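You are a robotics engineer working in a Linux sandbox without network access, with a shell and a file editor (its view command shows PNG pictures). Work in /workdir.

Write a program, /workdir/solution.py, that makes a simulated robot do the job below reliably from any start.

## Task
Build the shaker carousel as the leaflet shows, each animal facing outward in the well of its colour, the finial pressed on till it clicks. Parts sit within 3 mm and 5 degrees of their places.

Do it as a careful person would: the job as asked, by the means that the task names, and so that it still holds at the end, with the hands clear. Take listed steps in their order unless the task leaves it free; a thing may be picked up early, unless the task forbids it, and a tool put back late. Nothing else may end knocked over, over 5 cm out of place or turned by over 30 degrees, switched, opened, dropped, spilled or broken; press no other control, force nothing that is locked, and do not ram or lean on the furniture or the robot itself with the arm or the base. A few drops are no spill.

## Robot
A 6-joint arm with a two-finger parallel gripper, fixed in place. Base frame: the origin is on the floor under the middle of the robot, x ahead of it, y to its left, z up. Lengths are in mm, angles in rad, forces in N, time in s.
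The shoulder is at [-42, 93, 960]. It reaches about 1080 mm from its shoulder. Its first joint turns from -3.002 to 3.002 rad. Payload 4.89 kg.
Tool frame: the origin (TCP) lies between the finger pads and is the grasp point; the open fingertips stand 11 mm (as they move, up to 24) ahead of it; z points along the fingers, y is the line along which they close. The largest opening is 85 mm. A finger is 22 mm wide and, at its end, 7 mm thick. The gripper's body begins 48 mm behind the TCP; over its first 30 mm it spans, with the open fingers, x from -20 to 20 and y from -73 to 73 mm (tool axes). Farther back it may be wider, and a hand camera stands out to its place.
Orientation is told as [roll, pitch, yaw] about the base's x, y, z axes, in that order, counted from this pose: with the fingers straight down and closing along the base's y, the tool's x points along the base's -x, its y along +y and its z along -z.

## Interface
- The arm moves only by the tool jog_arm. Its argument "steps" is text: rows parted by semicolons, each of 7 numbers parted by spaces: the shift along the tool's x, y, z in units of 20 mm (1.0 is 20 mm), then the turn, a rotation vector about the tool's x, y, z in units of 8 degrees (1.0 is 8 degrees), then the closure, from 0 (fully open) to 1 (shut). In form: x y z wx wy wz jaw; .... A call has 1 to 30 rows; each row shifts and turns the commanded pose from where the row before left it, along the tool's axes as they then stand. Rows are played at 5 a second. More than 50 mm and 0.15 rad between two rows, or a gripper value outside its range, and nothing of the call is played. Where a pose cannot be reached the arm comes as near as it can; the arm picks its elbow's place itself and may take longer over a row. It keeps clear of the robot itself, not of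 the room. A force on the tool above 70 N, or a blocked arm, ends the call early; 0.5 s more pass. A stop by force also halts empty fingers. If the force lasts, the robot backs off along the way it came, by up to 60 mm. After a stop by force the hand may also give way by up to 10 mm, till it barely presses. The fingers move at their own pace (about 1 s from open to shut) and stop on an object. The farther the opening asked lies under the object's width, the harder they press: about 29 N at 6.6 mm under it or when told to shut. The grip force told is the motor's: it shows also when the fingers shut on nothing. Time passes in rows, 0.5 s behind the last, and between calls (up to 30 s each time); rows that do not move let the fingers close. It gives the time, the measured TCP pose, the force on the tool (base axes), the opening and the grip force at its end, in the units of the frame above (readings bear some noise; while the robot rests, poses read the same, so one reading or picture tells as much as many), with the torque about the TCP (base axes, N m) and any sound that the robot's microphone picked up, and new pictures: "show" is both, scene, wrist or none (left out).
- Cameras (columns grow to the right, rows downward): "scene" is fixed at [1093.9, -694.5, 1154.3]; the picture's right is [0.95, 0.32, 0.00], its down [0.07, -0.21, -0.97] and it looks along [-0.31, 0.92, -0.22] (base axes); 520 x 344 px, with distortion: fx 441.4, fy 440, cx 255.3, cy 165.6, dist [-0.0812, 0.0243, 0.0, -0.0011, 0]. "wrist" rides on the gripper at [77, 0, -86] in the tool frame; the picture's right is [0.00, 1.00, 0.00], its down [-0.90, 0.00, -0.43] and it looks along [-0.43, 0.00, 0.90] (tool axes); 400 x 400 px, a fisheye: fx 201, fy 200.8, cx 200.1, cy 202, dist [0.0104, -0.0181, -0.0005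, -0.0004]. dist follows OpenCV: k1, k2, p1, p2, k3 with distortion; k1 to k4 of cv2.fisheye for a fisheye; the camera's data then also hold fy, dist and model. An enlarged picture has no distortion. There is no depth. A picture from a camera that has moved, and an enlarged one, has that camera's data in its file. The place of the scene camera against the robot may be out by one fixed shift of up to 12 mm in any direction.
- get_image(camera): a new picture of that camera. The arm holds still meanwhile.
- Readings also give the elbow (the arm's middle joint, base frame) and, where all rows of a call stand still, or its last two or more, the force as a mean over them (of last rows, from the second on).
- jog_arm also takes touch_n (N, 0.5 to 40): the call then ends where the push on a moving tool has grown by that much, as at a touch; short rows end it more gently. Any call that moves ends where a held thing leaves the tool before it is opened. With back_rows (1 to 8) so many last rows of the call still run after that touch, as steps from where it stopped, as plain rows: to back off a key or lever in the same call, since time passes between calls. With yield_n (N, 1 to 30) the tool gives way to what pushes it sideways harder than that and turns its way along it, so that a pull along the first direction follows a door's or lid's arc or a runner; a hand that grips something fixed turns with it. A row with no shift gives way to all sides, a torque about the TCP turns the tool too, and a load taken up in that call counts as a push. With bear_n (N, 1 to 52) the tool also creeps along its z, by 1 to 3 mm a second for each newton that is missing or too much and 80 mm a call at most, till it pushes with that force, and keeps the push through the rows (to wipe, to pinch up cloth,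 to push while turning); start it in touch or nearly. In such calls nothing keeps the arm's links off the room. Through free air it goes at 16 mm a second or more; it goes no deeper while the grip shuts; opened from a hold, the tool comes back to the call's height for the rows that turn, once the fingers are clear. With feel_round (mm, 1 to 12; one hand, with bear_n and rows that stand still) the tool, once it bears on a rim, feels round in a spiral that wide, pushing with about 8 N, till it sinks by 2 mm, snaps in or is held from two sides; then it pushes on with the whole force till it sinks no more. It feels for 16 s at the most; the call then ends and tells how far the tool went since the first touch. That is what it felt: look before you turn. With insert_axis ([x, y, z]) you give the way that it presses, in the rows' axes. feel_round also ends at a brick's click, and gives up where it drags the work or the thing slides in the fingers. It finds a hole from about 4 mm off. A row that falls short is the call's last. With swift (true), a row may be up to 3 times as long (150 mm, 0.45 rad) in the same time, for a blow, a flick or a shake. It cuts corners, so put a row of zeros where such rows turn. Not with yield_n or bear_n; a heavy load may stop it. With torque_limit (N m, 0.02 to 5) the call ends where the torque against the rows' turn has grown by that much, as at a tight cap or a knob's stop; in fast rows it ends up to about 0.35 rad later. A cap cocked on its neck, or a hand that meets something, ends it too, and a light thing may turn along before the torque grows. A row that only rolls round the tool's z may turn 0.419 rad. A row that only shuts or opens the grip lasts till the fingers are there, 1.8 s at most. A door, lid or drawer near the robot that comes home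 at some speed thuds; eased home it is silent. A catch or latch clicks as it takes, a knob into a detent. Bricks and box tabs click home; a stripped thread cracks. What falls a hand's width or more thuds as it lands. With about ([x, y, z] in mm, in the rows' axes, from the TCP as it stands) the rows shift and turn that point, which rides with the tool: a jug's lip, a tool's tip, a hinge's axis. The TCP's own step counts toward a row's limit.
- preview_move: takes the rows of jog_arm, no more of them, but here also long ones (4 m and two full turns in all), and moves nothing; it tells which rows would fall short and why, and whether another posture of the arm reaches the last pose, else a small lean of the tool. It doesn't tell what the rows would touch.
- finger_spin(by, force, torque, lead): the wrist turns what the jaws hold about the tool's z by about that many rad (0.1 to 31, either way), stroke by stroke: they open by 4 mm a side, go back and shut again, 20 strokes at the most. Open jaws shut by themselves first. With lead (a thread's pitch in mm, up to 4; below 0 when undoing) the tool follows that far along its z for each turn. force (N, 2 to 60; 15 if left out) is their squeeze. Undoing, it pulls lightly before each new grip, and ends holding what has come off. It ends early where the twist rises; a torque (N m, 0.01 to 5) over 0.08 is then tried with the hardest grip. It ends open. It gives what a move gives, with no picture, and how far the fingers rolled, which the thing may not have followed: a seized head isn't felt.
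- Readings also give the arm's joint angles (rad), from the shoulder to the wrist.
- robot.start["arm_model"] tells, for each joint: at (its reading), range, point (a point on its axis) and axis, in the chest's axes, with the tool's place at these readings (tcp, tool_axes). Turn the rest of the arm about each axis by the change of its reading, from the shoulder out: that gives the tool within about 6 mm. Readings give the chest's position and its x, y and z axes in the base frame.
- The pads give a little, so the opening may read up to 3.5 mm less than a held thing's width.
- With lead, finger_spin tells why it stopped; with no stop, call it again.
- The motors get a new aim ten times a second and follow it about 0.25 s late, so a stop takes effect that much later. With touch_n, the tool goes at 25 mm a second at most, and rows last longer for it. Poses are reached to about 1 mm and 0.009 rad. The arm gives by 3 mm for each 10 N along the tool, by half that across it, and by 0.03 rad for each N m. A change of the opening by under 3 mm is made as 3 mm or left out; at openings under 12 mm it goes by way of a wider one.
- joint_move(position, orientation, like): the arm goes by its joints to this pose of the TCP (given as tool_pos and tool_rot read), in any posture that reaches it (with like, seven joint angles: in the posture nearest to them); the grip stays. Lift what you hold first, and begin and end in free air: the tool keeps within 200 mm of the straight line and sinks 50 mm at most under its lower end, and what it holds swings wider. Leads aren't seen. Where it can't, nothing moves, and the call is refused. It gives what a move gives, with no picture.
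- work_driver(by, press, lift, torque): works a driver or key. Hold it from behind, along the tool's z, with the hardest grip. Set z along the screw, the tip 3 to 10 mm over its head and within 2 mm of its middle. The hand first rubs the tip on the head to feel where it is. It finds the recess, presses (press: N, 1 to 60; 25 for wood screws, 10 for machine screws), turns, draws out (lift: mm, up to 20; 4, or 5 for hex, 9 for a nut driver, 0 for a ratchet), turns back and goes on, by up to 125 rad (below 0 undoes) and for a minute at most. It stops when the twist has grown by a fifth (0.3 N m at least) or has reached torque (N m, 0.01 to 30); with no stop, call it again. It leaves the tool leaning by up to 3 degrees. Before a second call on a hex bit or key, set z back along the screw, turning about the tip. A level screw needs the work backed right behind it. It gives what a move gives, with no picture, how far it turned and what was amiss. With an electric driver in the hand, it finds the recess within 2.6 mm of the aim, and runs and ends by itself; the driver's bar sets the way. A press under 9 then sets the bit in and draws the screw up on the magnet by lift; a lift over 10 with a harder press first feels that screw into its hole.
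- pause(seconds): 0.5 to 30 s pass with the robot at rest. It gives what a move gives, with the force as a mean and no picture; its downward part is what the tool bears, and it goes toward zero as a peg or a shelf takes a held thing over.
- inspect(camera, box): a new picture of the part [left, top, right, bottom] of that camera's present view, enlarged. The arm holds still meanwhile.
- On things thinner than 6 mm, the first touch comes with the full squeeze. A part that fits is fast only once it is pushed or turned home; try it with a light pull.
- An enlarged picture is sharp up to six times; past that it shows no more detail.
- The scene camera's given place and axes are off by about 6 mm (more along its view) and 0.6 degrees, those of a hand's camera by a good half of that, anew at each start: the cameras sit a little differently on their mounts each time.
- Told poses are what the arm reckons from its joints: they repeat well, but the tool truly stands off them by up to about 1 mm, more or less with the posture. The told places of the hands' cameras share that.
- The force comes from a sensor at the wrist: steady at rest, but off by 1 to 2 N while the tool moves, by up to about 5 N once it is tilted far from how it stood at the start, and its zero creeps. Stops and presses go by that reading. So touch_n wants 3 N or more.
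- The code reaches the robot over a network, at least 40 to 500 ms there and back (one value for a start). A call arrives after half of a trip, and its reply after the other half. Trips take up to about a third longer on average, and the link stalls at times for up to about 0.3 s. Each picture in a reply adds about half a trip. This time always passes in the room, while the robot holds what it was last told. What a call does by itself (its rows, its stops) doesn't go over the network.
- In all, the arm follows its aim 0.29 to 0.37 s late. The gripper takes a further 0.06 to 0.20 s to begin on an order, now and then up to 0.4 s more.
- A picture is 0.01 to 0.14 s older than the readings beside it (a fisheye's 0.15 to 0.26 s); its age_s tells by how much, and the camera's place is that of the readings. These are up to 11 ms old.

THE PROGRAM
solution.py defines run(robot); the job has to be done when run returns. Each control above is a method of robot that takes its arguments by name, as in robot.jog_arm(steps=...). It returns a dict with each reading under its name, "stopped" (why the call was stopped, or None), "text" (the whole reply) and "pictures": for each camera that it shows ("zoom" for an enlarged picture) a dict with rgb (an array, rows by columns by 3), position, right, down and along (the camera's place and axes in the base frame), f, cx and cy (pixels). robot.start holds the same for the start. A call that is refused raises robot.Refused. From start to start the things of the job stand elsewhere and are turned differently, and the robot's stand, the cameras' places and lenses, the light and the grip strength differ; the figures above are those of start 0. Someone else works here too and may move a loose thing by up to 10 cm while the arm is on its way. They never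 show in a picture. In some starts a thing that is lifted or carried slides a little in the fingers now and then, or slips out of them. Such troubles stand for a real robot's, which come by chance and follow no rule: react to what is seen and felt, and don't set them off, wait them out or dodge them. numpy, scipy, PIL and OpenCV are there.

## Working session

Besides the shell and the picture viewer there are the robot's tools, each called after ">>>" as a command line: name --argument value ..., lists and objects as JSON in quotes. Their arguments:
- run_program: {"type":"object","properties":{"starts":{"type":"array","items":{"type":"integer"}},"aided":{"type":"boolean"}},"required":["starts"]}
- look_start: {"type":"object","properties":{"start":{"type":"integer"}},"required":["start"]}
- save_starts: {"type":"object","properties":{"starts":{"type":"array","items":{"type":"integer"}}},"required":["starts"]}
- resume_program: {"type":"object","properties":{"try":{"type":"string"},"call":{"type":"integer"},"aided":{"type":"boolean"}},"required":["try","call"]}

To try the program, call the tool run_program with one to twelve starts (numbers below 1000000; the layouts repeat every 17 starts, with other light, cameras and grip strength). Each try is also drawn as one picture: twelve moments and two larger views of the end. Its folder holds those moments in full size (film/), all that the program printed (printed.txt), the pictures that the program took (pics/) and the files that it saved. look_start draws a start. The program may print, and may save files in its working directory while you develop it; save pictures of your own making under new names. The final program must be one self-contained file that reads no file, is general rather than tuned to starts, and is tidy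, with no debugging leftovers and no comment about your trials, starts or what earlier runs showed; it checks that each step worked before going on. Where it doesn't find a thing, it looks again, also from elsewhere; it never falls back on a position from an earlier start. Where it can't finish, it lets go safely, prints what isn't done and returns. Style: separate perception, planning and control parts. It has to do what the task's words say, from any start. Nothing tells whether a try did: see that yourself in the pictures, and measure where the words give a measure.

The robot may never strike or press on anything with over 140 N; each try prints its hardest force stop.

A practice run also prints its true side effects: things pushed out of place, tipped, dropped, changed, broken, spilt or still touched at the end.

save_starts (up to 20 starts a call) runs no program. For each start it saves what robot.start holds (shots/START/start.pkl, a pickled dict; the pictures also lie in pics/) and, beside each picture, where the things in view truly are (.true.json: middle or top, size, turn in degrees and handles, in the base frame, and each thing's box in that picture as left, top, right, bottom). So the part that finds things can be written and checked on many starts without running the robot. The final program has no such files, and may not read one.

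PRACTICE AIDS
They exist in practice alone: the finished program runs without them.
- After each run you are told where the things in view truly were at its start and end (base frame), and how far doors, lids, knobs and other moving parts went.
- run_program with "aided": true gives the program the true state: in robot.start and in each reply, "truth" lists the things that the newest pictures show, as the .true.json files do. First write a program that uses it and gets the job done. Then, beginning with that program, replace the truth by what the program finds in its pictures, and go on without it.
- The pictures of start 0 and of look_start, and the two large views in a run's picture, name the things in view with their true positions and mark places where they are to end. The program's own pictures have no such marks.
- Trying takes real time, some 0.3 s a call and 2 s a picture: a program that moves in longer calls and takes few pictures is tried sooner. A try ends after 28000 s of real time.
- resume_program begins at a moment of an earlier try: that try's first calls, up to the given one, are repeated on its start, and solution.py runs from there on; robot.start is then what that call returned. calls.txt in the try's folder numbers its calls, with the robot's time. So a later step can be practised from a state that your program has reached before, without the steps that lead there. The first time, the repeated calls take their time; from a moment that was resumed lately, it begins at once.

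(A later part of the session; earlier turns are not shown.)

```bash
cd /workdir; cat dev/p3c_bench.py dev/p4_planning.py
```

```text
# ======================================================================================================
# Perception: which part is where
# ======================================================================================================

def colour_gap(colour, paint):
    """How unlike a colour is to a paint, both as shares of the table's colour; up to about 2 is alike."""
    seen, known = hue(150 * np.array([colour, paint]))
    shade = np.log(np.mean(colour) / np.mean(paint)) / 0.2
    return np.hypot(norm((seen - known) / ([0.08, 0.035] + 0.12 * np.abs(known))), shade)


def lying_poses(part, position, rolls, headings):
    """Poses of a part that lies on its side with its middle over a position."""
    shape, poses = part.shape, []
    centre = shape.skin.mean(0)
    for roll in np.arange(rolls) * 2 * np.pi / rolls:
        choices = [turn([0, np.pi / 2 + pitch, 0]) @ turn(roll * UP) for pitch in np.linspace(-0.5, 0.5, 41)]
        axes = min(choices, key=lambda axes: ((centre - shape.skin) @ axes[2]).max())
        origin = -axes @ shape.middle * [1, 1, 0] - UP * (shape.skin @ axes[2]).min()
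        poses += [standing(position, yaw) @ frame(origin, axes) for yaw in np.arange(headings) * 2 * np.pi / headings]
    return poses


def place_of(part, pose):
    """The point under a part's middle, on the level on which it rests."""
    return np.append(apply(pose, part.shape.middle)[:2], apply(pose, part.shape.skin)[:, 2].min())


def standing_poses(part, position):
    count = {0: 1, 1: 24}.get(part.folds, 8)
    return [standing(position, 2 * np.pi / max(part.folds, 1) * index / count) for index in range(count)]


def is_upright(pose):
    return tilt_of(pose) < 0.3


def resting_slack(pose):
    """How a thing on the table may differ from a guess of its pose."""
    return STANDS if is_upright(pose) else np.array([10, 10, 1.5, 0.2, 0.2, 0.4])


USUAL_TABLE_HEIGHT = 740.0              # a first guess; the foot shows the true height


class Bench:
    """What is known of the table and of the things on it."""

    def __init__(self, height):
        self.height, self.hue, self.chart = height, None, None
        self.poses = {}                 # of every part that has been found, and is not in the hand
        self.views = {}                 # the close look on which a loose part's pose rests
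        self.built = []
        self.strangers = np.zeros((0, 3))

    def screens(self, *but):
        return [(part.shape, pose) for part, pose in self.poses.items() if part not in but]

    def points(self, parts):
        return np.vstack([np.zeros((0, 3))] + [apply(self.poses[part], part.shape.skin) for part in parts])

    def obstacles(self, *but):
        return np.vstack([self.strangers, self.points(part for part in self.poses if part not in but)])

    def forget(self, part):
        self.poses.pop(part, None)
        self.views.pop(part, None)

    def loose(self):
        return [part for part in self.poses if part not in self.built]

    def missing(self):
        return [part for part in STEPS if part not in self.poses]

    def gone(self):
        """The loose parts in whose places the chart shows bare table."""
        def is_gone(part):
            middle = apply(self.poses[part], part.shape.middle)
            radius = norm(part.shape.skin[0]) - 4 if is_upright(self.poses[part]) else 6
            return self.chart.bare[self.chart.within(middle, radius)].mean() > 0.15

        return list(filter(is_gone, self.loose()))

    def riders(self, part):
        """The built parts that rest on a part, directly or not."""
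        return [rider for other in self.built if other.carrier is part for rider in [other, *self.riders(other)]]

    def stances(self, part):
        """How a part of the stack may stand: level or, as the small tray may under a one-sided load, tipped."""
        upright = standing(self.poses[FOOT][:3, 3] + part.storey * UP, yaw_of(self.poses[part]))
        load = sum((rider.seat[:3, 3] for rider in self.built if rider.carrier is part), np.zeros(3))
        axis = np.cross(UP, upright[:3, :3] @ load)
        if part is SMALL_TRAY and norm(axis) > 30:
            return [upright, turned_about(upright, apply(upright, -17 * UP), 0.06 * unit(axis))]
        return [upright]

    def update(self, part, pose):
        """A part of the stack has been measured anew: its axis is the carousel's, and what it bears goes with it."""
        if tilt_of(pose) < 0.03:
            shift = (pose[:3, 3] - self.poses[FOOT][:3, 3]) * [1, 1, 0]
            self.poses.update({other: shifted(self.poses[other], shift) for other in self.built})
        motion = pose @ inverse(self.poses[part])
        for other in [part, *self.riders(part)]:
            self.poses[other] = motion @ self.poses[other]

    def seat(self, part):
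        """Where a part belongs. Both trays and the canopy are turned alike, as on the leaflet."""
        pose = self.poses[part.carrier] @ part.seat
        if part in (SMALL_TRAY, CANOPY):
            pose = pose @ standing((0, 0, 0), yaw_of(self.poses[LARGE_TRAY]) - yaw_of(pose))
        return pose

    def draw_chart(self, views):
        carousel = [(part.shape, self.poses[part]) for part in self.built if len(self.built) > 1]
        self.chart = Chart([Sight(view, self.hue, self.height, carousel) for view in views], self.height)

    def hue_gap(self, view, points, paint):
        """How unlike the hue at these points is to a paint's."""
        known = hue(150 * np.array(paint))
        return norm((np.median(hue(view.colours(points)), 0) - self.hue - known) / ([0.14, 0.06] + 0.3 * np.abs(known)))

    def wears_its_colour(self, part, pose, view):
        """Whether the part's own colour is seen where it is thought to be."""
        points = apply(pose, part.shape.skin)
        points = points[view.shows(points, [(part.shape, raised(pose, -0.5)), *self.screens(part)])]
        return len(points) > 10 and (part.is_disc or self.hue_gap(view, points, part.colour) < 2.5)

    def turn_by_colour(self, part, pose, view):
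        """Of the turns in which a disc's edges look the same, the one that its colours show."""
        def mismatch(turned):
            places = apply(turned, [place for place, _ in part.spots])
            seen = view.shows(places, self.screens(part, *self.riders(part)))
            gaps = [min(self.hue_gap(view, place + 3 * circle(6) @ np.eye(3)[:2], paint), 5)
                    for place, (_, paint) in zip(places, part.spots)]
            return np.sum(seen * gaps)

        return min((pose @ standing((0, 0, 0), 2 * np.pi * index / part.folds) for index in range(part.folds)),
                   key=mismatch) if part.spots else pose

    def find_disc(self, part, slack=STANDS):
        """The pose of a disc that best fits a round patch of the chart, or None."""
        fits = []
        for place, radius in self.chart.peaks(self.unexplained(6), 50):
            if abs(radius - part.shape.radius) < 30:
                rim = place + part.shape.radius * circle(24) @ np.eye(3)[:2]
                view = max((sight.view for sight in self.chart.sights),
                           key=lambda view: view.shows(rim).sum() - norm(view.eye - place) / 100)
                fit = search(part.shape, standing_poses(part, place), view, reach=30, slack=slack, tries=3)
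                if fit.support > 0.3:
                    fit.pose[2, 3] = self.height
                    fits.append(Fit(self.turn_by_colour(part, fit.pose, view), fit.support))
        return best_of(fits).pose if fits else None

    def unexplained(self, margin):
        """The taken cells of the chart that no known part accounts for."""
        cells = self.chart.taken.copy()
        if self.poses:
            cells[cells] = cKDTree(self.points(self.poses)[:, :2]).query(self.chart.places[cells][:, :2])[0] > margin
        return cells

    def find_small_parts(self, parts, refuted):
        """Shares the small blobs of the chart out among parts; refuted lists (part, place) that proved wrong."""
        cells = self.unexplained(6)
        cells &= ~ndimage.binary_dilation(ndimage.binary_opening(cells, iterations=22), iterations=8)
        blobs = [self.chart.blob(*peak) for peak in self.chart.peaks(cells, 7)]
        costs = np.zeros((len(parts), len(blobs)))
        for (row, column), _ in np.ndenumerate(costs):
            part, blob = parts[row], blobs[column]
            size = np.hypot((blob.radius - 3 - norm(part.shape.skin[0])) / 4, (blob.height - 18 - part.shape.height) / 20)
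            wrong = any(other is part and norm(place - blob.position) < 20 for other, place in refuted)
            costs[row, column] = min(colour_gap(blob.colour, part.colour) + min(size, 2.5) + 20 * wrong, 9)
        return {parts[row]: blobs[column].position for row, column in zip(*linear_sum_assignment(costs))
                if costs[row, column] < 9}

    def mark_strangers(self):
        """Whatever else stands on the table becomes an obstacle, as tall as it may be."""
        cells = ndimage.binary_opening(self.unexplained(16), iterations=5)
        places = self.chart.places[::4, ::4][cells[::4, ::4]]
        tops = self.chart.tops(places, 280)
        self.strangers = np.vstack([places[tops >= z] + z * UP for z in range(0, 280, 10)])

    def shows_intruder(self, view, place):
        """Whether a picture shows something on the table, close to a place, that is not on record."""
        cells = self.chart.within(place, 95) & ndimage.binary_erosion(self.chart.table, iterations=8)
        places = self.chart.places[cells]
        unknown = Sight(view, self.hue, self.height, self.screens()).at(places)[1] > 0
        if len(self.strangers):
            unknown &= cKDTree(unit(self.strangers - view.eye)).query(unit(places - view.eye))[0] > 0.06
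        cells[cells] = unknown
        return ndimage.binary_erosion(cells, iterations=6).any()

    def grounded(self, part, pose, view):
        """One picture tells little of distance: moves a pose along the line of sight till it rests on the table."""
        gap, ray = self.height - apply(pose, part.shape.skin)[:, 2].min(), apply(pose, part.shape.middle) - view.eye
        return shifted(pose, ray * gap / ray[2]) if abs(gap) < 6 and not is_upright(pose) else pose

    def identify(self, part, place, view):
        """The pose of a loose part near a place, standing or lying, from a close look; or None."""
        screens = self.screens(part)
        fit = search(part.shape, standing_poses(part, place), view, screens, reach=18)
        if not part.is_disc and (fit.support < 0.42 or part is FINIAL):
            guesses = lying_poses(part, place, 10 if part.is_animal else 1, 20 if part.is_animal else 36)
            lying = search(part.shape, guesses, view, screens, 15 + part.shape.height / 4, resting_slack(guesses[0]), 10)
            fit = best_of([fit, lying])
        if fit.support > 0.32 and self.wears_its_colour(part, fit.pose, view):
            return self.turn_by_colour(part, self.grounded(part, fit.pose, view), view)
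        return None


# ======================================================================================================
# Planning
# ======================================================================================================

@dataclass
class Load:
    part: Part
    pose: np.ndarray                    # in the tool frame
    opening: int                        # of the fingers when they took it
    taken_at: np.ndarray                # the tool's pose then, from the point of the table under the part
    support: float = 0.5                # how well its outline fitted when it was last measured


@dataclass
class Transfer:
    grasp: np.ndarray                   # the tool's pose in the part's frame
    opening: int                        # of the fingers on the way in and out


@dataclass
class Target:
    """Where a part may be put: poses, each with a cost."""
    goals: list
    base: Part = None                   # what it will stand on, if not the table
    steepest: float = np.pi             # how far the hand may lean from the part's axis


def grasp_on(part, pose, direction, lean, table):
    """The tool's pose in a part's frame that lays the pads on its grip, or None where the table is in the way."""
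    low, high, width = part.grip
    sine, tip = abs(np.sin(lean)), fingertip(width)
    aside, back = np.clip(15 * lean, -5, 5), 10 * sine
    axes = tool_axes(direction, lean)
    height = low + back * np.cos(lean) + (PAD_WIDTH / 2 - abs(aside)) * sine
    grasp = frame(height * UP - axes @ [aside, 0, tip - back], axes)
    corners = apply(pose @ grasp, [[side * PAD_WIDTH / 2, 0, tip] for side in (1, -1)])
    grasp = shifted(grasp, max(table + 2 - corners[:, 2].min(), 0) * pose[2, :3])
    return grasp if apply(inverse(grasp), (high - 1) * UP)[2] < tip - 4 else None


def pinch_at(point, width, yaw, lean, table):
    """The tool's pose that takes a low point between the pads, or None where the table is in the way."""
    aside, axes = np.clip(15 * lean, -5, 5), tool_axes(yaw, lean)
    depth = (point[2] - table - 2 - (PAD_WIDTH / 2 - abs(aside)) * abs(np.sin(lean))) / np.cos(lean)
    return frame(point - axes @ [aside, 0, fingertip(width) - min(depth, 15)], axes) if depth > 3 else None


class Planner:
    """Finds viewpoints, grasps and routes on which hand, arm and load keep clear of everything known."""

    FAR = 30.0                          # clearances beyond this are not told apart
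    CRUISE = 125.0                      # over the table: above any loose part, even one that has been moved
    LEANS = np.array([0, 0.17, 0.35, 0.52, 0.7, 0.87, 1.0, 1.13, 1.3, 1.57])

    def __init__(self, linkage, bench):
        self.linkage, self.bench = linkage, bench

    def clearances(self, tool, opening, points, load=None):
        """How far the robot and its load stay from the points, and how far from the table."""
        joints = self.linkage.solve(tool)[2]
        bodies = [hand(opening), CAMERA]
        lowest = min(apply(tool, body.skin)[:, 2].min() for body in bodies)
        if load:
            lowest = min(lowest, apply(tool @ load.pose, load.part.shape.skin[::3])[:, 2].min())
        arm_lowest = joints[:, 2].min() - self.linkage.THICKNESS
        gap, tall = self.FAR, points[points[:, 2] > arm_lowest - self.FAR]
        for start, end in zip(joints, joints[1:]):
            share = np.clip((tall - start) @ (end - start) / norm(end - start) ** 2, 0, 1)
            gap = (norm(tall - start - share[:, None] * (end - start)) - self.linkage.THICKNESS).min(initial=gap)
        local = apply(inverse(tool), points[points[:, 2] > lowest - self.FAR])
        near = local[(np.abs(local[:, 1]) < 90 + self.FAR) & (np.abs(local[:, 0] - 20) < 80 + self.FAR)]
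        for box in (box for body in bodies for box in body.solids):
            gap = box.distance(near).min(initial=gap)
        if load:
            local, shape = apply(inverse(load.pose), local), load.part.shape
            beyond = np.maximum(norm(local[:, :2]) - shape.radius, np.abs(local[:, 2] - shape.middle[2]) - shape.middle[2])
            gap = beyond.min(initial=gap)
        return gap, min(lowest, arm_lowest) - self.bench.height

    def is_clear(self, tool, opening, points, load=None):
        """Whether there is room to travel through this pose."""
        gap, height = self.clearances(tool, opening, points, load)
        return gap > 18 and height > self.CRUISE

    def is_free(self, tool, opening, points, load=None):
        return self.linkage.reaches(tool) and self.is_clear(tool, opening, points, load)

    def aloft(self, pose, height):
        """The pose raised to a height, and drawn in as far as the arm's reach needs."""
        pose = raised(pose, max(height - pose[2, 3], 0))
        inward = -heading(self.linkage.bearing(pose[:3, 3]))
        choices = (shifted(pose, step * inward) for step in range(0, 200, 8))
        return next(filter(self.linkage.reaches, choices), pose)

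    def route(self, start, goal, opening, load=None):
        """Legs from start to goal: up, across as low as is safe, and down. None if there is no way.
        The way may begin in the margin of the arm's limits, but not go back into it."""
        points = self.bench.obstacles()
        lower = min(start[2, 3], goal[2, 3])
        for height in np.arange(lower, self.bench.height + 520, 20):
            path = self.linkage.sweep(self.aloft(start, height), self.aloft(goal, height))
            path = [self.aloft(pose, 0) for pose in path]
            reachable = list(map(self.linkage.reaches, path))
            if reachable == sorted(reachable) and reachable[-1] and all(
                    self.is_clear(pose, opening, points, load) for pose in path[1:]):
                return [path[:1], path[1:], [goal]]
        return None

    def viewpoint(self, part, margin, tool, mount, opening, load=None, unlike=None):
        """A tool pose near the present one for a slanting, open view of a part, from another side than unlike."""
        shape, pose, screens = part.shape, self.bench.poses[part], self.bench.screens(part)
        middle, points = apply(pose, shape.middle), self.bench.obstacles()
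        bearing, roll = self.linkage.bearing(middle), self.linkage.solve(tool)[0][3]
        candidates = []
        for yaw, lean, slant, farther in product(np.linspace(-2.8, 2.8, 13), (0, 0.25, 0.5, 0.75),
                                                 (0.4, -0.2, -0.4) if load else (0.4,), (0, 50, 110, 180)):
            axes = tool_axes(bearing + yaw, lean)
            ray = axes @ [-np.sin(slant), 0, np.cos(slant)]
            eye = middle - (190 + 0.7 * (shape.reach + margin) + farther) * ray
            cost = 0.1 * abs(yaw + roll) + 2 * abs(lean + slant - 0.68) + farther / 150
            if unlike is not None:
                cost += 3 * max(ray @ unit(middle - unlike) - 0.7, 0) / 0.3
            candidates.append((cost, frame(eye - axes @ mount[:3, 3], axes), eye))
        best, best_cost = None, np.inf
        for cost, candidate, eye in sorted(candidates, key=lambda entry: entry[0]):
            if cost >= best_cost:
                break
            if self.is_free(candidate, opening, points, load):
                outline = apply(pose, shape.outline(apply(inverse(pose), eye))[0])[::2]
                blinds = [(hand(opening), candidate)] + ([(load.part.shape, candidate @ load.pose)] if load else [])
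                beside = unit(outline - eye) @ (candidate @ mount)[:3, 2] < np.cos(0.95)
                cost += 8 * np.mean(beside | hidden(outline, eye, blinds + screens))
                if cost < best_cost:
                    best, best_cost = candidate, cost
        return best

    def crowding(self, tool, opening, firm, others, rise):
        """The cost of going straight down to a tool pose: infinite where the hand would touch something."""
        if not (self.linkage.reaches(tool) and self.linkage.reaches(raised(tool, rise))):
            return np.inf
        if min(self.clearances(tool, opening, firm)) < 1.0:
            return np.inf
        gap = min(self.clearances(raised(tool, step), opening, others)[0] for step in (0, 20, 45))
        return np.inf if gap < 3 else max(12 - gap, 0) ** 2 / 25

    def grasps(self, part):
        """Grasps by which a part can be held upright: cost, tool pose in the part's frame, and width."""
        pose, found = self.bench.poses[part], []
        for direction, lean in product(np.arange(48) * np.pi / 24, np.union1d(self.LEANS, -self.LEANS)):
            axes = pose[:3, :3] @ tool_axes(direction, lean)
            slant = np.arccos(np.clip(-axes[2, 2], -1, 1))
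            if abs(axes[2, 1]) < 0.07 + (tilt_of(pose) if is_upright(pose) else 0) and slant < 1.6:
                grasp = grasp_on(part, pose, direction, lean, self.bench.height)
                if grasp is not None and self.linkage.reaches(pose @ grasp):
                    cost = 2 * abs(lean) + 2 * slant + 0.1 * abs(self.linkage.solve(pose @ grasp)[0][3])
                    if part.is_animal:
                        cost += 4 * abs(np.sin(direction)) + 0.3 * (1 + np.cos(direction))
                    found.append((cost, grasp, part.grip[2]))
        return found

    def pinches(self, part):
        """Grasps of a lying part, across it or from end to end, that only serve to lay it elsewhere."""
        pose, found = self.bench.poses[part], []
        for quarter, lean in product(range(4), np.union1d(self.LEANS[:-2], -self.LEANS[:-2])):
            height = part.shape.middle[2] if quarter % 2 else np.mean(part.grip[:2])
            width = part.shape.height if quarter % 2 else part.grip[2]
            tool = pinch_at(apply(pose, height * UP), width, azimuth(pose[:3, 2]) + quarter * np.pi / 2, lean,
                            self.bench.height)
            if tool is not None and width < 50 and self.linkage.reaches(tool):
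                cost = 2 * abs(lean) + 3 * (quarter % 2) + 0.1 * abs(self.linkage.solve(tool)[0][3])
                found.append((cost, inverse(pose) @ tool, width))
        return found

    def surroundings(self, part, base):
        """Points that the hand may come very close to, and points that it keeps clear of."""
        firm = [other for other in self.bench.poses if other is base or other.is_disc and other is not part]
        return self.bench.points(firm), self.bench.obstacles(part, *firm)

    def best_goal(self, part, transfer, target, roll, limit=np.inf):
        """The best of a target's goals for a grasp and the wrist's present roll, with its cost, if below the limit."""
        options, best = [], None
        for cost, goal in target.goals:
            posture, possible, _ = self.linkage.solve(goal @ transfer.grasp)
            if possible and abs(posture[3]) < 2.9:
                options.append((cost + 0.1 * abs(posture[3] - roll) + 0.3 * abs(posture[2] - np.pi / 2), goal))
        around = self.surroundings(part, target.base) if options else None
        for cost, goal in sorted(options, key=lambda entry: entry[0]):
            if cost >= limit:
                break
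            cost += self.crowding(goal @ transfer.grasp, transfer.opening, *around, part.lead_in + 30)
            if cost < limit:
                best, limit = goal, cost
        return best, limit

    def transfer(self, part, target):
        """The best way to take a part so that it can be put at the target, or None."""
        pose, best, best_cost = self.bench.poses[part], None, np.inf
        around = self.surroundings(part, None if is_upright(pose) else part)
        grasps = self.grasps(part) if all(is_upright(goal) for _, goal in target.goals) else self.pinches(part)
        for cost, grasp, width in sorted(grasps, key=lambda entry: entry[0]):
            if cost >= best_cost:
                break
            if -grasp[2, 2] < np.cos(target.steepest):
                continue
            extra, opening = min((self.crowding(pose @ grasp, opening, *around, 60) + extra, opening)
                                 for opening, extra in ((round(width + 16), 0), (round(width + 9), 1)))
            if cost + extra < best_cost:
                transfer, roll = Transfer(grasp, opening), self.linkage.solve(pose @ grasp)[0][3]
                goal, rest = self.best_goal(part, transfer, target, roll, best_cost - cost - extra)
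                if goal is not None:
                    best, best_cost = transfer, cost + extra + rest
        return best

    def seat_of(self, part):
        turns = 1 if part.is_animal or part is SMALL_TRAY else 8 if part is CANOPY else 16
        goals = [(0, pose) for pose in spun(self.bench.seat(part), *np.arange(turns) * 2 * np.pi / turns)]
        return Target(goals, part.carrier, 0.55 if part.is_animal else 1.6 if part is FINIAL else 1.05)

    def parking_for(self, part, near, attitude=np.eye(4)):
        """Free places on the table, well within reach and away from the carousel, close to a point.
        A part that has to lie there lies across the arm's reach, with room for a leaning hand beyond its top."""
        bench, chart = self.bench, self.bench.chart
        others, radius = cKDTree(bench.obstacles(part)[:, :2]), norm(apply(attitude, part.shape.skin)[:, :2]).max()

        def room(points):
            to_carousel = norm((points - bench.poses[FOOT][:3, 3])[..., :2]) - LARGE_TRAY.shape.radius
            return np.minimum(others.query(points[..., :2])[0], to_carousel)

        inland = ndimage.distance_transform_edt(chart.table) * chart.CELL > radius + 30
        places = chart.places[::10, ::10][inland[::10, ::10]]
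        places = places[(room(places) > radius + 18) & (np.abs(self.linkage.radius(places) - 655) < 135)]
        costs = norm((places - near)[:, :2]) / 200 + np.maximum(radius + 85 - room(places), 0) / 15
        goals = []
        for index, yaw in product(np.argsort(costs)[:90:3], np.arange(12) * np.pi / 6):
            cost, goal = costs[index], standing(places[index], yaw) @ attitude
            if not is_upright(goal):
                cost += 2 * abs(goal[:3, 2] @ heading(self.linkage.bearing(places[index])))
                cost += np.maximum(90 - room(apply(goal, np.outer([100, 180], UP))), 0).sum() / 20
            goals.append((cost, goal))
        return Target(goals)

    def in_the_way(self, part):
        """The loose parts that stand where a part has to come down, or that lie where it would box them in."""
        def intrudes(other):
            points = apply(inverse(self.bench.seat(part)), self.bench.points([other]))
            if part is LARGE_TRAY and not is_upright(self.bench.poses[other]):
                return norm(points[:, :2]).min() < part.shape.radius + 65
            return np.any((norm(points[:, :2]) < part.shape.radius + 7) & (points[:, 2] > -7))

        return [other for other in self.bench.loose() if other is not part and intrudes(other)]

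    def neighbours(self, part):
        """The small loose parts round a part, the nearest first."""
        distances = {other: norm(self.bench.poses[other][:3, 3] - self.bench.poses[part][:3, 3])
                     for other in self.bench.loose() if other is not part and not other.is_disc}
        return sorted((other for other in distances if distances[other] < 200), key=distances.get)
```

```bash
cd /workdir; cat dev/p5_control.py dev/p6a_scout.py
```

```text
# ======================================================================================================
# Control
# ======================================================================================================

def pose_of(reading):
    return frame(reading["tool_pos"], Rotation.from_euler("xyz", reading["tool_rot"]).as_matrix() @ FINGERS_DOWN)


class Arm:
    """Moves the tool to poses of the base frame."""

    ROWS_PER_CALL = 30

    def __init__(self, robot):
        self.robot, self.reading = robot, robot.start
        self.aim, self.closure = self.pose, 0.0
        self.has_heard_click = False

    @property
    def pose(self):
        return pose_of(self.reading)

    @property
    def opening(self):
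        return self.reading["grip_width"]

    @property
    def is_holding(self):
        return self.closure == 1 and self.opening > 5

    def play(self, rows, **options):
        steps = "; ".join(" ".join(f"{value:.5f}" for value in (*row, self.closure)) for row in rows)
        self.reading = self.robot.jog_arm(steps=steps, **options)
        self.has_heard_click |= bool(re.search(r"heard:.*(snap|click)", self.reading["text"]))
        return not self.reading["stopped"]

    def follow(self, *legs, speed=200.0, rest=0, **options):
        """Goes along the legs, each a list of poses; tells whether it came to the end without being stopped.
        Rows are relative, so after rows of rest the reckoning starts afresh from the measured pose."""
        path = [self.aim]
        for leg in legs:
            path += self.timed([path[-1], *leg], speed)[len(path) == 1:]
        path += [path[-1]] * rest
        for begin in range(0, len(path) - 1, self.ROWS_PER_CALL):
            piece = path[begin:begin + self.ROWS_PER_CALL + 1]
            steps = [inverse(a) @ b for a, b in zip(piece, piece[1:])]
            rows = [[*step[:3, 3] / 20, *np.degrees(turn_vector(step[:3, :3])) / 8] for step in steps]
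            if not self.play(rows, **options) or norm(self.pose[:3, 3] - piece[-1][:3, 3]) > 15:
                self.aim = self.aim_after_stop(piece)
                return False
            self.aim = piece[-1]
        if rest:
            self.aim = self.pose
        return True

    def aim_after_stop(self, path):
        """After a touch the commanded pose stays on its path; after other stops it is the measured one."""
        if "row's line" not in (self.reading["stopped"] or ""):
            return self.pose
        place, choices = self.pose[:3, 3], []
        for first, last in zip(path, path[1:]):
            way = last[:3, 3] - first[:3, 3]
            choices.append(shifted(first, way * np.clip((place - first[:3, 3]) @ way / (way @ way + 1e-9), 0, 1)))
        return min(choices, key=lambda pose: norm(pose[:3, 3] - place))

    @staticmethod
    def timed(poses, speed):
        """The same path as one pose for each row."""
        turns = [turn_vector(a[:3, :3].T @ b[:3, :3]) for a, b in zip(poses, poses[1:])]
        shifts = np.diff([pose[:3, 3] for pose in poses], axis=0)
        rows = np.maximum(norm(shifts) / (speed / 5), norm(turns) / min(0.14, speed / 600)) + 1e-6
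        ends, path = np.append(0, np.cumsum(rows)), []
        for time in np.linspace(0, ends[-1], int(ends[-1]) + 2):
            leg = min(np.searchsorted(ends, time, "right"), len(rows)) - 1
            share = (time - ends[leg]) / rows[leg]
            path.append(frame(poses[leg][:3, 3] + share * shifts[leg], poses[leg][:3, :3] @ turn(share * turns[leg])))
        return path

    def feel_for_hole(self, width):
        """Bears straight down and feels round till what is held sinks in."""
        self.play(np.zeros((10, 6)), bear_n=8, feel_round=width, insert_axis=(-self.aim[2, :3]).tolist())
        self.aim = self.pose

    def set_opening(self, opening):
        self.closure = float(np.clip(1 - opening / FULL_OPENING, 0, 1))
        self.play(np.zeros((2, 6)))


class Eye:
    """Takes enlarged pictures with the hand's camera."""

    WIDE = [85, 50, 315, 240]

    def __init__(self, robot, arm):
        self.robot, self.arm = robot, arm
        self.fisheye = robot.start["pictures"]["wrist"]
        self.mount = Mount(inverse(arm.pose) @ camera_pose(self.fisheye))

    def picture(self, box):
        picture = self.robot.inspect(camera="wrist", box=[int(round(edge)) for edge in box])["pictures"]["zoom"]
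        tool = frame(self.arm.pose[:3, 3], camera_pose(picture)[:3, :3] @ self.mount.told[:3, :3].T)
        return View(picture, tool, self.mount, round(self.arm.opening))

    def wide(self):
        return self.picture(self.WIDE)

    def close_up(self, points, margin):
        """A picture of these points, with a margin round them."""
        seen = apply(inverse(self.arm.pose @ self.mount.pose), points)
        angle = np.minimum(np.arctan2(norm(seen[:, :2]), seen[:, 2]), 1.0)
        pixels = self.fisheye["f"] * angle[:, None] * unit(seen[:, :2]) + [self.fisheye["cx"], self.fisheye["cy"]]
        border = self.fisheye["f"] * margin / np.median(norm(seen))
        low, high = np.clip([pixels.min(0) - border, pixels.max(0) + border], [30, 5], [370, 275])
        middle, half = (low + high) / 2, np.clip((high - low) / 2, 20, 105)
        return self.picture([*np.maximum(middle - half, 0), *(middle + half)])


class Trouble(Exception):
    """A step has not gone as planned."""


class Mishap(Trouble):
    """A fall or a knock, which may have upset what is built."""


class Pilot:
    """Takes the hand, and what it holds, along planned routes."""

    def __init__(self, arm, planner):
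        self.arm, self.planner, self.load = arm, planner, None

    def travel(self, goal):
        legs = self.planner.route(self.arm.aim, goal, round(self.arm.opening), self.load)
        if legs is None:
            raise Trouble("there is no free way")
        if not self.arm.follow(*legs, speed=130 if self.load else 200, rest=1):
            self.check_load()
            raise Mishap("the arm was stopped on its way")

    def check_load(self):
        """After a stop: do the fingers still close on the load?"""
        if self.load:
            self.arm.set_opening(0)
            if not self.arm.is_holding:
                part, self.load = self.load.part, None
                raise Mishap(f"the {part.name} has slipped out of the fingers")

    def carried(self):
        """The load as a screen, if there is one."""
        return [(self.load.part.shape, self.arm.pose @ self.load.pose)] if self.load else []


# ======================================================================================================
# The job: looking about
# ======================================================================================================

class Scout:
    """Moves the camera about and keeps the record of the bench up to date."""

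    SURVEY_HEIGHT = 340.0
    SEEN = 0.3                          # the least support of an outline that counts as seen
    # Round the foot: the hand's yaw and lean, the camera's distance, and the slant of its sight in the hand.
    CALIBRATION_VIEWS = [(2.4, -0.1, 330, 0.45), (1.4, 0.45, 270, 0.35), (0, 0.5, 260, 0.35), (0, -0.3, 380, 0.45),
                         (0, 0, 250, 0.15), (-1.5, 0.45, 270, 0.35), (-2.6, -0.1, 330, 0.45)]

    def __init__(self, pilot, eye, scene):
        self.pilot, self.eye, self.arm = pilot, eye, pilot.arm
        self.planner, self.bench, self.linkage = pilot.planner, pilot.planner.bench, pilot.planner.linkage
        place, along = np.array(scene["position"]), np.array(scene["along"])
        self.bearing = self.linkage.bearing(place + along * (self.bench.height + 90 - place[2]) / along[2])
        self.sweeps = 0
        self.is_fresh = False           # whether the table was charted since the last part was put in

    def sweep(self):
        """Wide views along the table, both ways from where the scene camera looks, as far as the table goes.
        Each sweep looks from other places than the one before."""
        bench, views = self.bench, []
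        self.sweeps += 1
        for way, first in ((1, 0), (-1, 1)):
            for index in range(first, 9):
                bearing = self.bearing + 0.2 * way * index
                place = self.linkage.point(bearing, (820, 690)[(index + self.sweeps) % 2], bench.height)
                tool = frame(place + self.SURVEY_HEIGHT * UP, tool_axes(bearing - np.pi / 2))
                if not self.planner.is_free(tool, round(self.arm.opening), bench.obstacles()):
                    continue
                self.pilot.travel(tool)
                views.append(self.eye.wide())
                if bench.hue is None:
                    bench.hue = commonest_hue(views[0], place, 250)
                if index > 2 and Sight(views[-1], bench.hue, bench.height, []).labels[..., 0].mean() < 0.2:
                    break
        return views

    def begin(self):
        """Finds the foot, calibrates the camera on it, and finds the other parts."""
        bench = self.bench
        bench.forget(FOOT)
        self.arm.follow([self.planner.aloft(self.arm.aim, bench.height + self.SURVEY_HEIGHT)])
        views = self.sweep()
        bench.draw_chart(views)
        foot = bench.find_disc(FOOT, STANDS + [0, 0, 4, 0, 0, 0])
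        if foot is None:
            raise Trouble("the foot is not to be seen")
        bench.poses[FOOT] = foot
        bench.mark_strangers()
        fit = calibrate(self.eye.mount, self.circle_round(foot), foot)
        if fit.support < 0.4:
            self.eye.mount.pose = self.eye.mount.told
            raise Trouble("the views of the foot do not agree")
        bench.poses[FOOT], bench.built, bench.height = fit.pose, [FOOT], fit.pose[2, 3]
        self.take_stock(views)

    def circle_round(self, foot):
        middle, points, views = apply(foot, 20 * UP), self.bench.obstacles(), []
        for yaw, lean, distance, slant in self.CALIBRATION_VIEWS:
            axes = tool_axes(self.linkage.bearing(middle) + yaw, lean)
            back = axes @ [np.sin(slant), 0, -np.cos(slant)]
            choices = (frame(middle + (distance + farther) * back - axes @ self.eye.mount.told[:3, 3], axes)
                       for farther in (0, 30, 60, -30, -60))
            tool = next((tool for tool in choices if self.planner.is_free(tool, round(self.arm.opening), points)), None)
            if tool is not None:
                self.pilot.travel(tool)
                views.append(self.eye.close_up(apply(foot, FOOT.shape.skin), 15))
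        return views

    def take_stock(self, views):
        """Draws the chart anew and finds every loose part whose place is not known."""
        bench, refuted = self.bench, []
        bench.draw_chart(views)
        for part in bench.gone():
            bench.forget(part)
        for _ in range(3):
            for part in bench.missing():
                pose = bench.find_disc(part) if part.is_disc else None
                if pose is not None:
                    bench.poses[part] = pose
            places = bench.find_small_parts([part for part in bench.missing() if not part.is_disc], refuted)
            bench.poses.update({part: standing(place) for part, place in places.items()})
            bench.mark_strangers()
            unseen = [part for part in bench.loose() if part not in bench.views]
            for part in sorted(unseen, key=lambda part: self.linkage.bearing(bench.poses[part][:3, 3])):
                if not self.identify(part):
                    refuted.append((part, place_of(part, bench.poses.pop(part))))
        bench.mark_strangers()
        self.is_fresh = True

    def look_at(self, part, margin, unlike=None):
        """Goes to where a part is seen well, and takes its picture."""
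        tool = self.planner.viewpoint(part, margin, self.arm.aim, self.eye.mount.pose, round(self.arm.opening),
                                      self.pilot.load, unlike)
        if tool is None:
            raise Trouble(f"the {part.name} cannot be looked at")
        self.pilot.travel(tool)
        return self.eye.close_up(self.bench.points([part]), margin)

    def identify(self, part):
        """Takes a close look at a loose part whose place is known roughly; if need be, from a second side."""
        bench, view = self.bench, None
        for margin in (22, 60):
            view = self.look_at(part, margin, view and view.eye)
            pose = bench.identify(part, place_of(part, bench.poses[part]), view)
            if pose is not None:
                bench.poses[part], bench.views[part] = pose, view
                return True
        return False

    def confirm(self, part):
        """From above a loose part: is it still there, and nothing new beside it? Sharpens its pose."""
        bench, pose = self.bench, self.bench.poses[part]
        middle = apply(pose, part.shape.middle)
        view = self.eye.close_up(bench.points([part]), 12 if part.is_disc else 55)
        screens, slack = bench.screens(part), resting_slack(pose)
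        fit = track(part.shape, [pose], [], view, screens, slack)
        fit.pose = bench.grounded(part, fit.pose, view)
        moved = norm(apply(fit.pose, part.shape.middle) - middle)
        if fit.support < self.SEEN or moved > 6:
            bench.forget(part)
            raise Trouble(f"the {part.name} is no longer where it was")
        if moved < 3 and part in bench.views:
            both = refine(part.shape, fit.pose, [view, bench.views[part]], screens, slack, (1.5, 1, 0.8, 0.6, 0.6))
            fit = both if both.support > self.SEEN else fit
        bench.poses[part] = fit.pose
        if not self.is_fresh and bench.shows_intruder(view, middle):
            raise Trouble(f"something has come close to the {part.name}")

    def holds_as_before(self, view):
        """Whether a picture shows the load just where it was last measured in the fingers."""
        load = self.pilot.load
        shape, pose = load.part.shape, view.tool @ load.pose
        best = track(shape, [pose], [], view, (), IN_HAND).support
        return view.support(*view.outline(shape, pose)[1:]) > max(best - 0.07, 0.75 * load.support)

    def measure_load(self):
        """How the held part sits in the fingers: it may have slid down, or swung about the pads."""
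        load = self.pilot.load
        view = self.eye.close_up(apply(self.arm.pose @ load.pose, load.part.shape.skin), 10)
        pose, pads = view.tool @ load.pose, apply(view.tool, 10 * UP)
        fit = track(load.part.shape, [pose], [], view, (), IN_HAND)
        if fit.support < 0.85 * load.support:
            slid = [raised(turned_about(pose, pads, swing * view.tool[:3, 1]), -drop)
                    for swing, drop in product(np.linspace(-0.45, 0.45, 7), (0, 4, 8, 13))]
            fit = best_of([fit, search(load.part.shape, slid, view, (), 5, IN_HAND * [1, 1, 2, 1, 1, 1], 8)])
        if fit.support < self.SEEN:
            raise Trouble(f"the {load.part.name} does not sit right in the fingers")
        load.pose, load.support = inverse(view.tool) @ fit.pose, fit.support

    def measure_built(self, part, view):
        """Measures a part of the stack anew; tells whether it was seen."""
        bench, stances = self.bench, self.bench.stances(part)
        turned = spun(stances[-1], -0.25, -0.12, 0.12, 0.25) if part in (LARGE_TRAY, SMALL_TRAY) else []
        fit = track(part.shape, stances, turned, view, bench.screens(part) + self.pilot.carried(), ON_CAROUSEL)
        if fit.support > self.SEEN:
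            bench.update(part, fit.pose)
        return fit.support > self.SEEN

    def search_built(self, part, view, spread):
        """Searches a picture for a disc of the stack, up to so far from its last place and turned any way."""
        bench, steps, kept = self.bench, np.arange(-spread, spread + 1, 40), dict(self.bench.poses)
        guesses = [pose for x, y in product(steps, steps) if np.hypot(x, y) <= spread
                   for pose in standing_poses(part, bench.stances(part)[0][:3, 3] + [x, y, 0])]
        fit = search(part.shape, guesses, view, self.pilot.carried(), 26, tries=6)
        bench.update(part, bench.turn_by_colour(part, fit.pose, view))
        if self.measure_built(part, view):
            return True
        bench.poses = kept
        return False

    def find_carousel(self):
        """Finds the carousel within a hand's length of where it was, and how its trays are turned now."""
        trays = [tray for tray in (LARGE_TRAY, SMALL_TRAY) if tray in self.bench.built]
        for part, spread in zip(trays or [FOOT], (120, 0)):
            view = None
            for margin in (20, 20 + spread, 20 + spread, 20 + spread):
                view = self.look_at(part, margin, view and view.eye)
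                if self.measure_built(part, view) or self.search_built(part, view, spread):
                    break
            else:
                raise Trouble(f"the {part.name} is not to be seen")

    def sits_right(self, part, view, degrees):
        """Whether a picture shows a built part in its seat and, if an animal, facing outward within so many degrees."""
        bench = self.bench
        if part.is_animal:
            self.measure_built(part.carrier, view)
        seat = bench.seat(part)
        likely = spun(seat, yaw_of(inverse(seat) @ bench.poses[part]))
        fit = track(part.shape, likely, [], view, bench.screens(part), ON_CAROUSEL)
        if fit.support < self.SEEN:
            return False
        bench.poses[part], off = fit.pose, inverse(seat) @ fit.pose
        return norm(off[:3, 3]) < 2.8 and not (part.is_animal and abs(np.degrees(yaw_of(off))) > degrees)

    def finds_seated(self, part, degrees):
        """Looks at a built part, from a second side if need be, to see whether it sits right."""
        view = self.look_at(part, 30)
        return self.sits_right(part, view, degrees) or self.sits_right(part, self.look_at(part, 30, view.eye), degrees)

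    def review(self):
        """Looks the carousel over. A shaker that is out of its place no longer counts as built."""
        self.find_carousel()
        for part in [*LOWER_SHAKERS, *UPPER_SHAKERS]:
            if part in self.bench.built and not self.finds_seated(part, 4.8):
                self.bench.built.remove(part)
```

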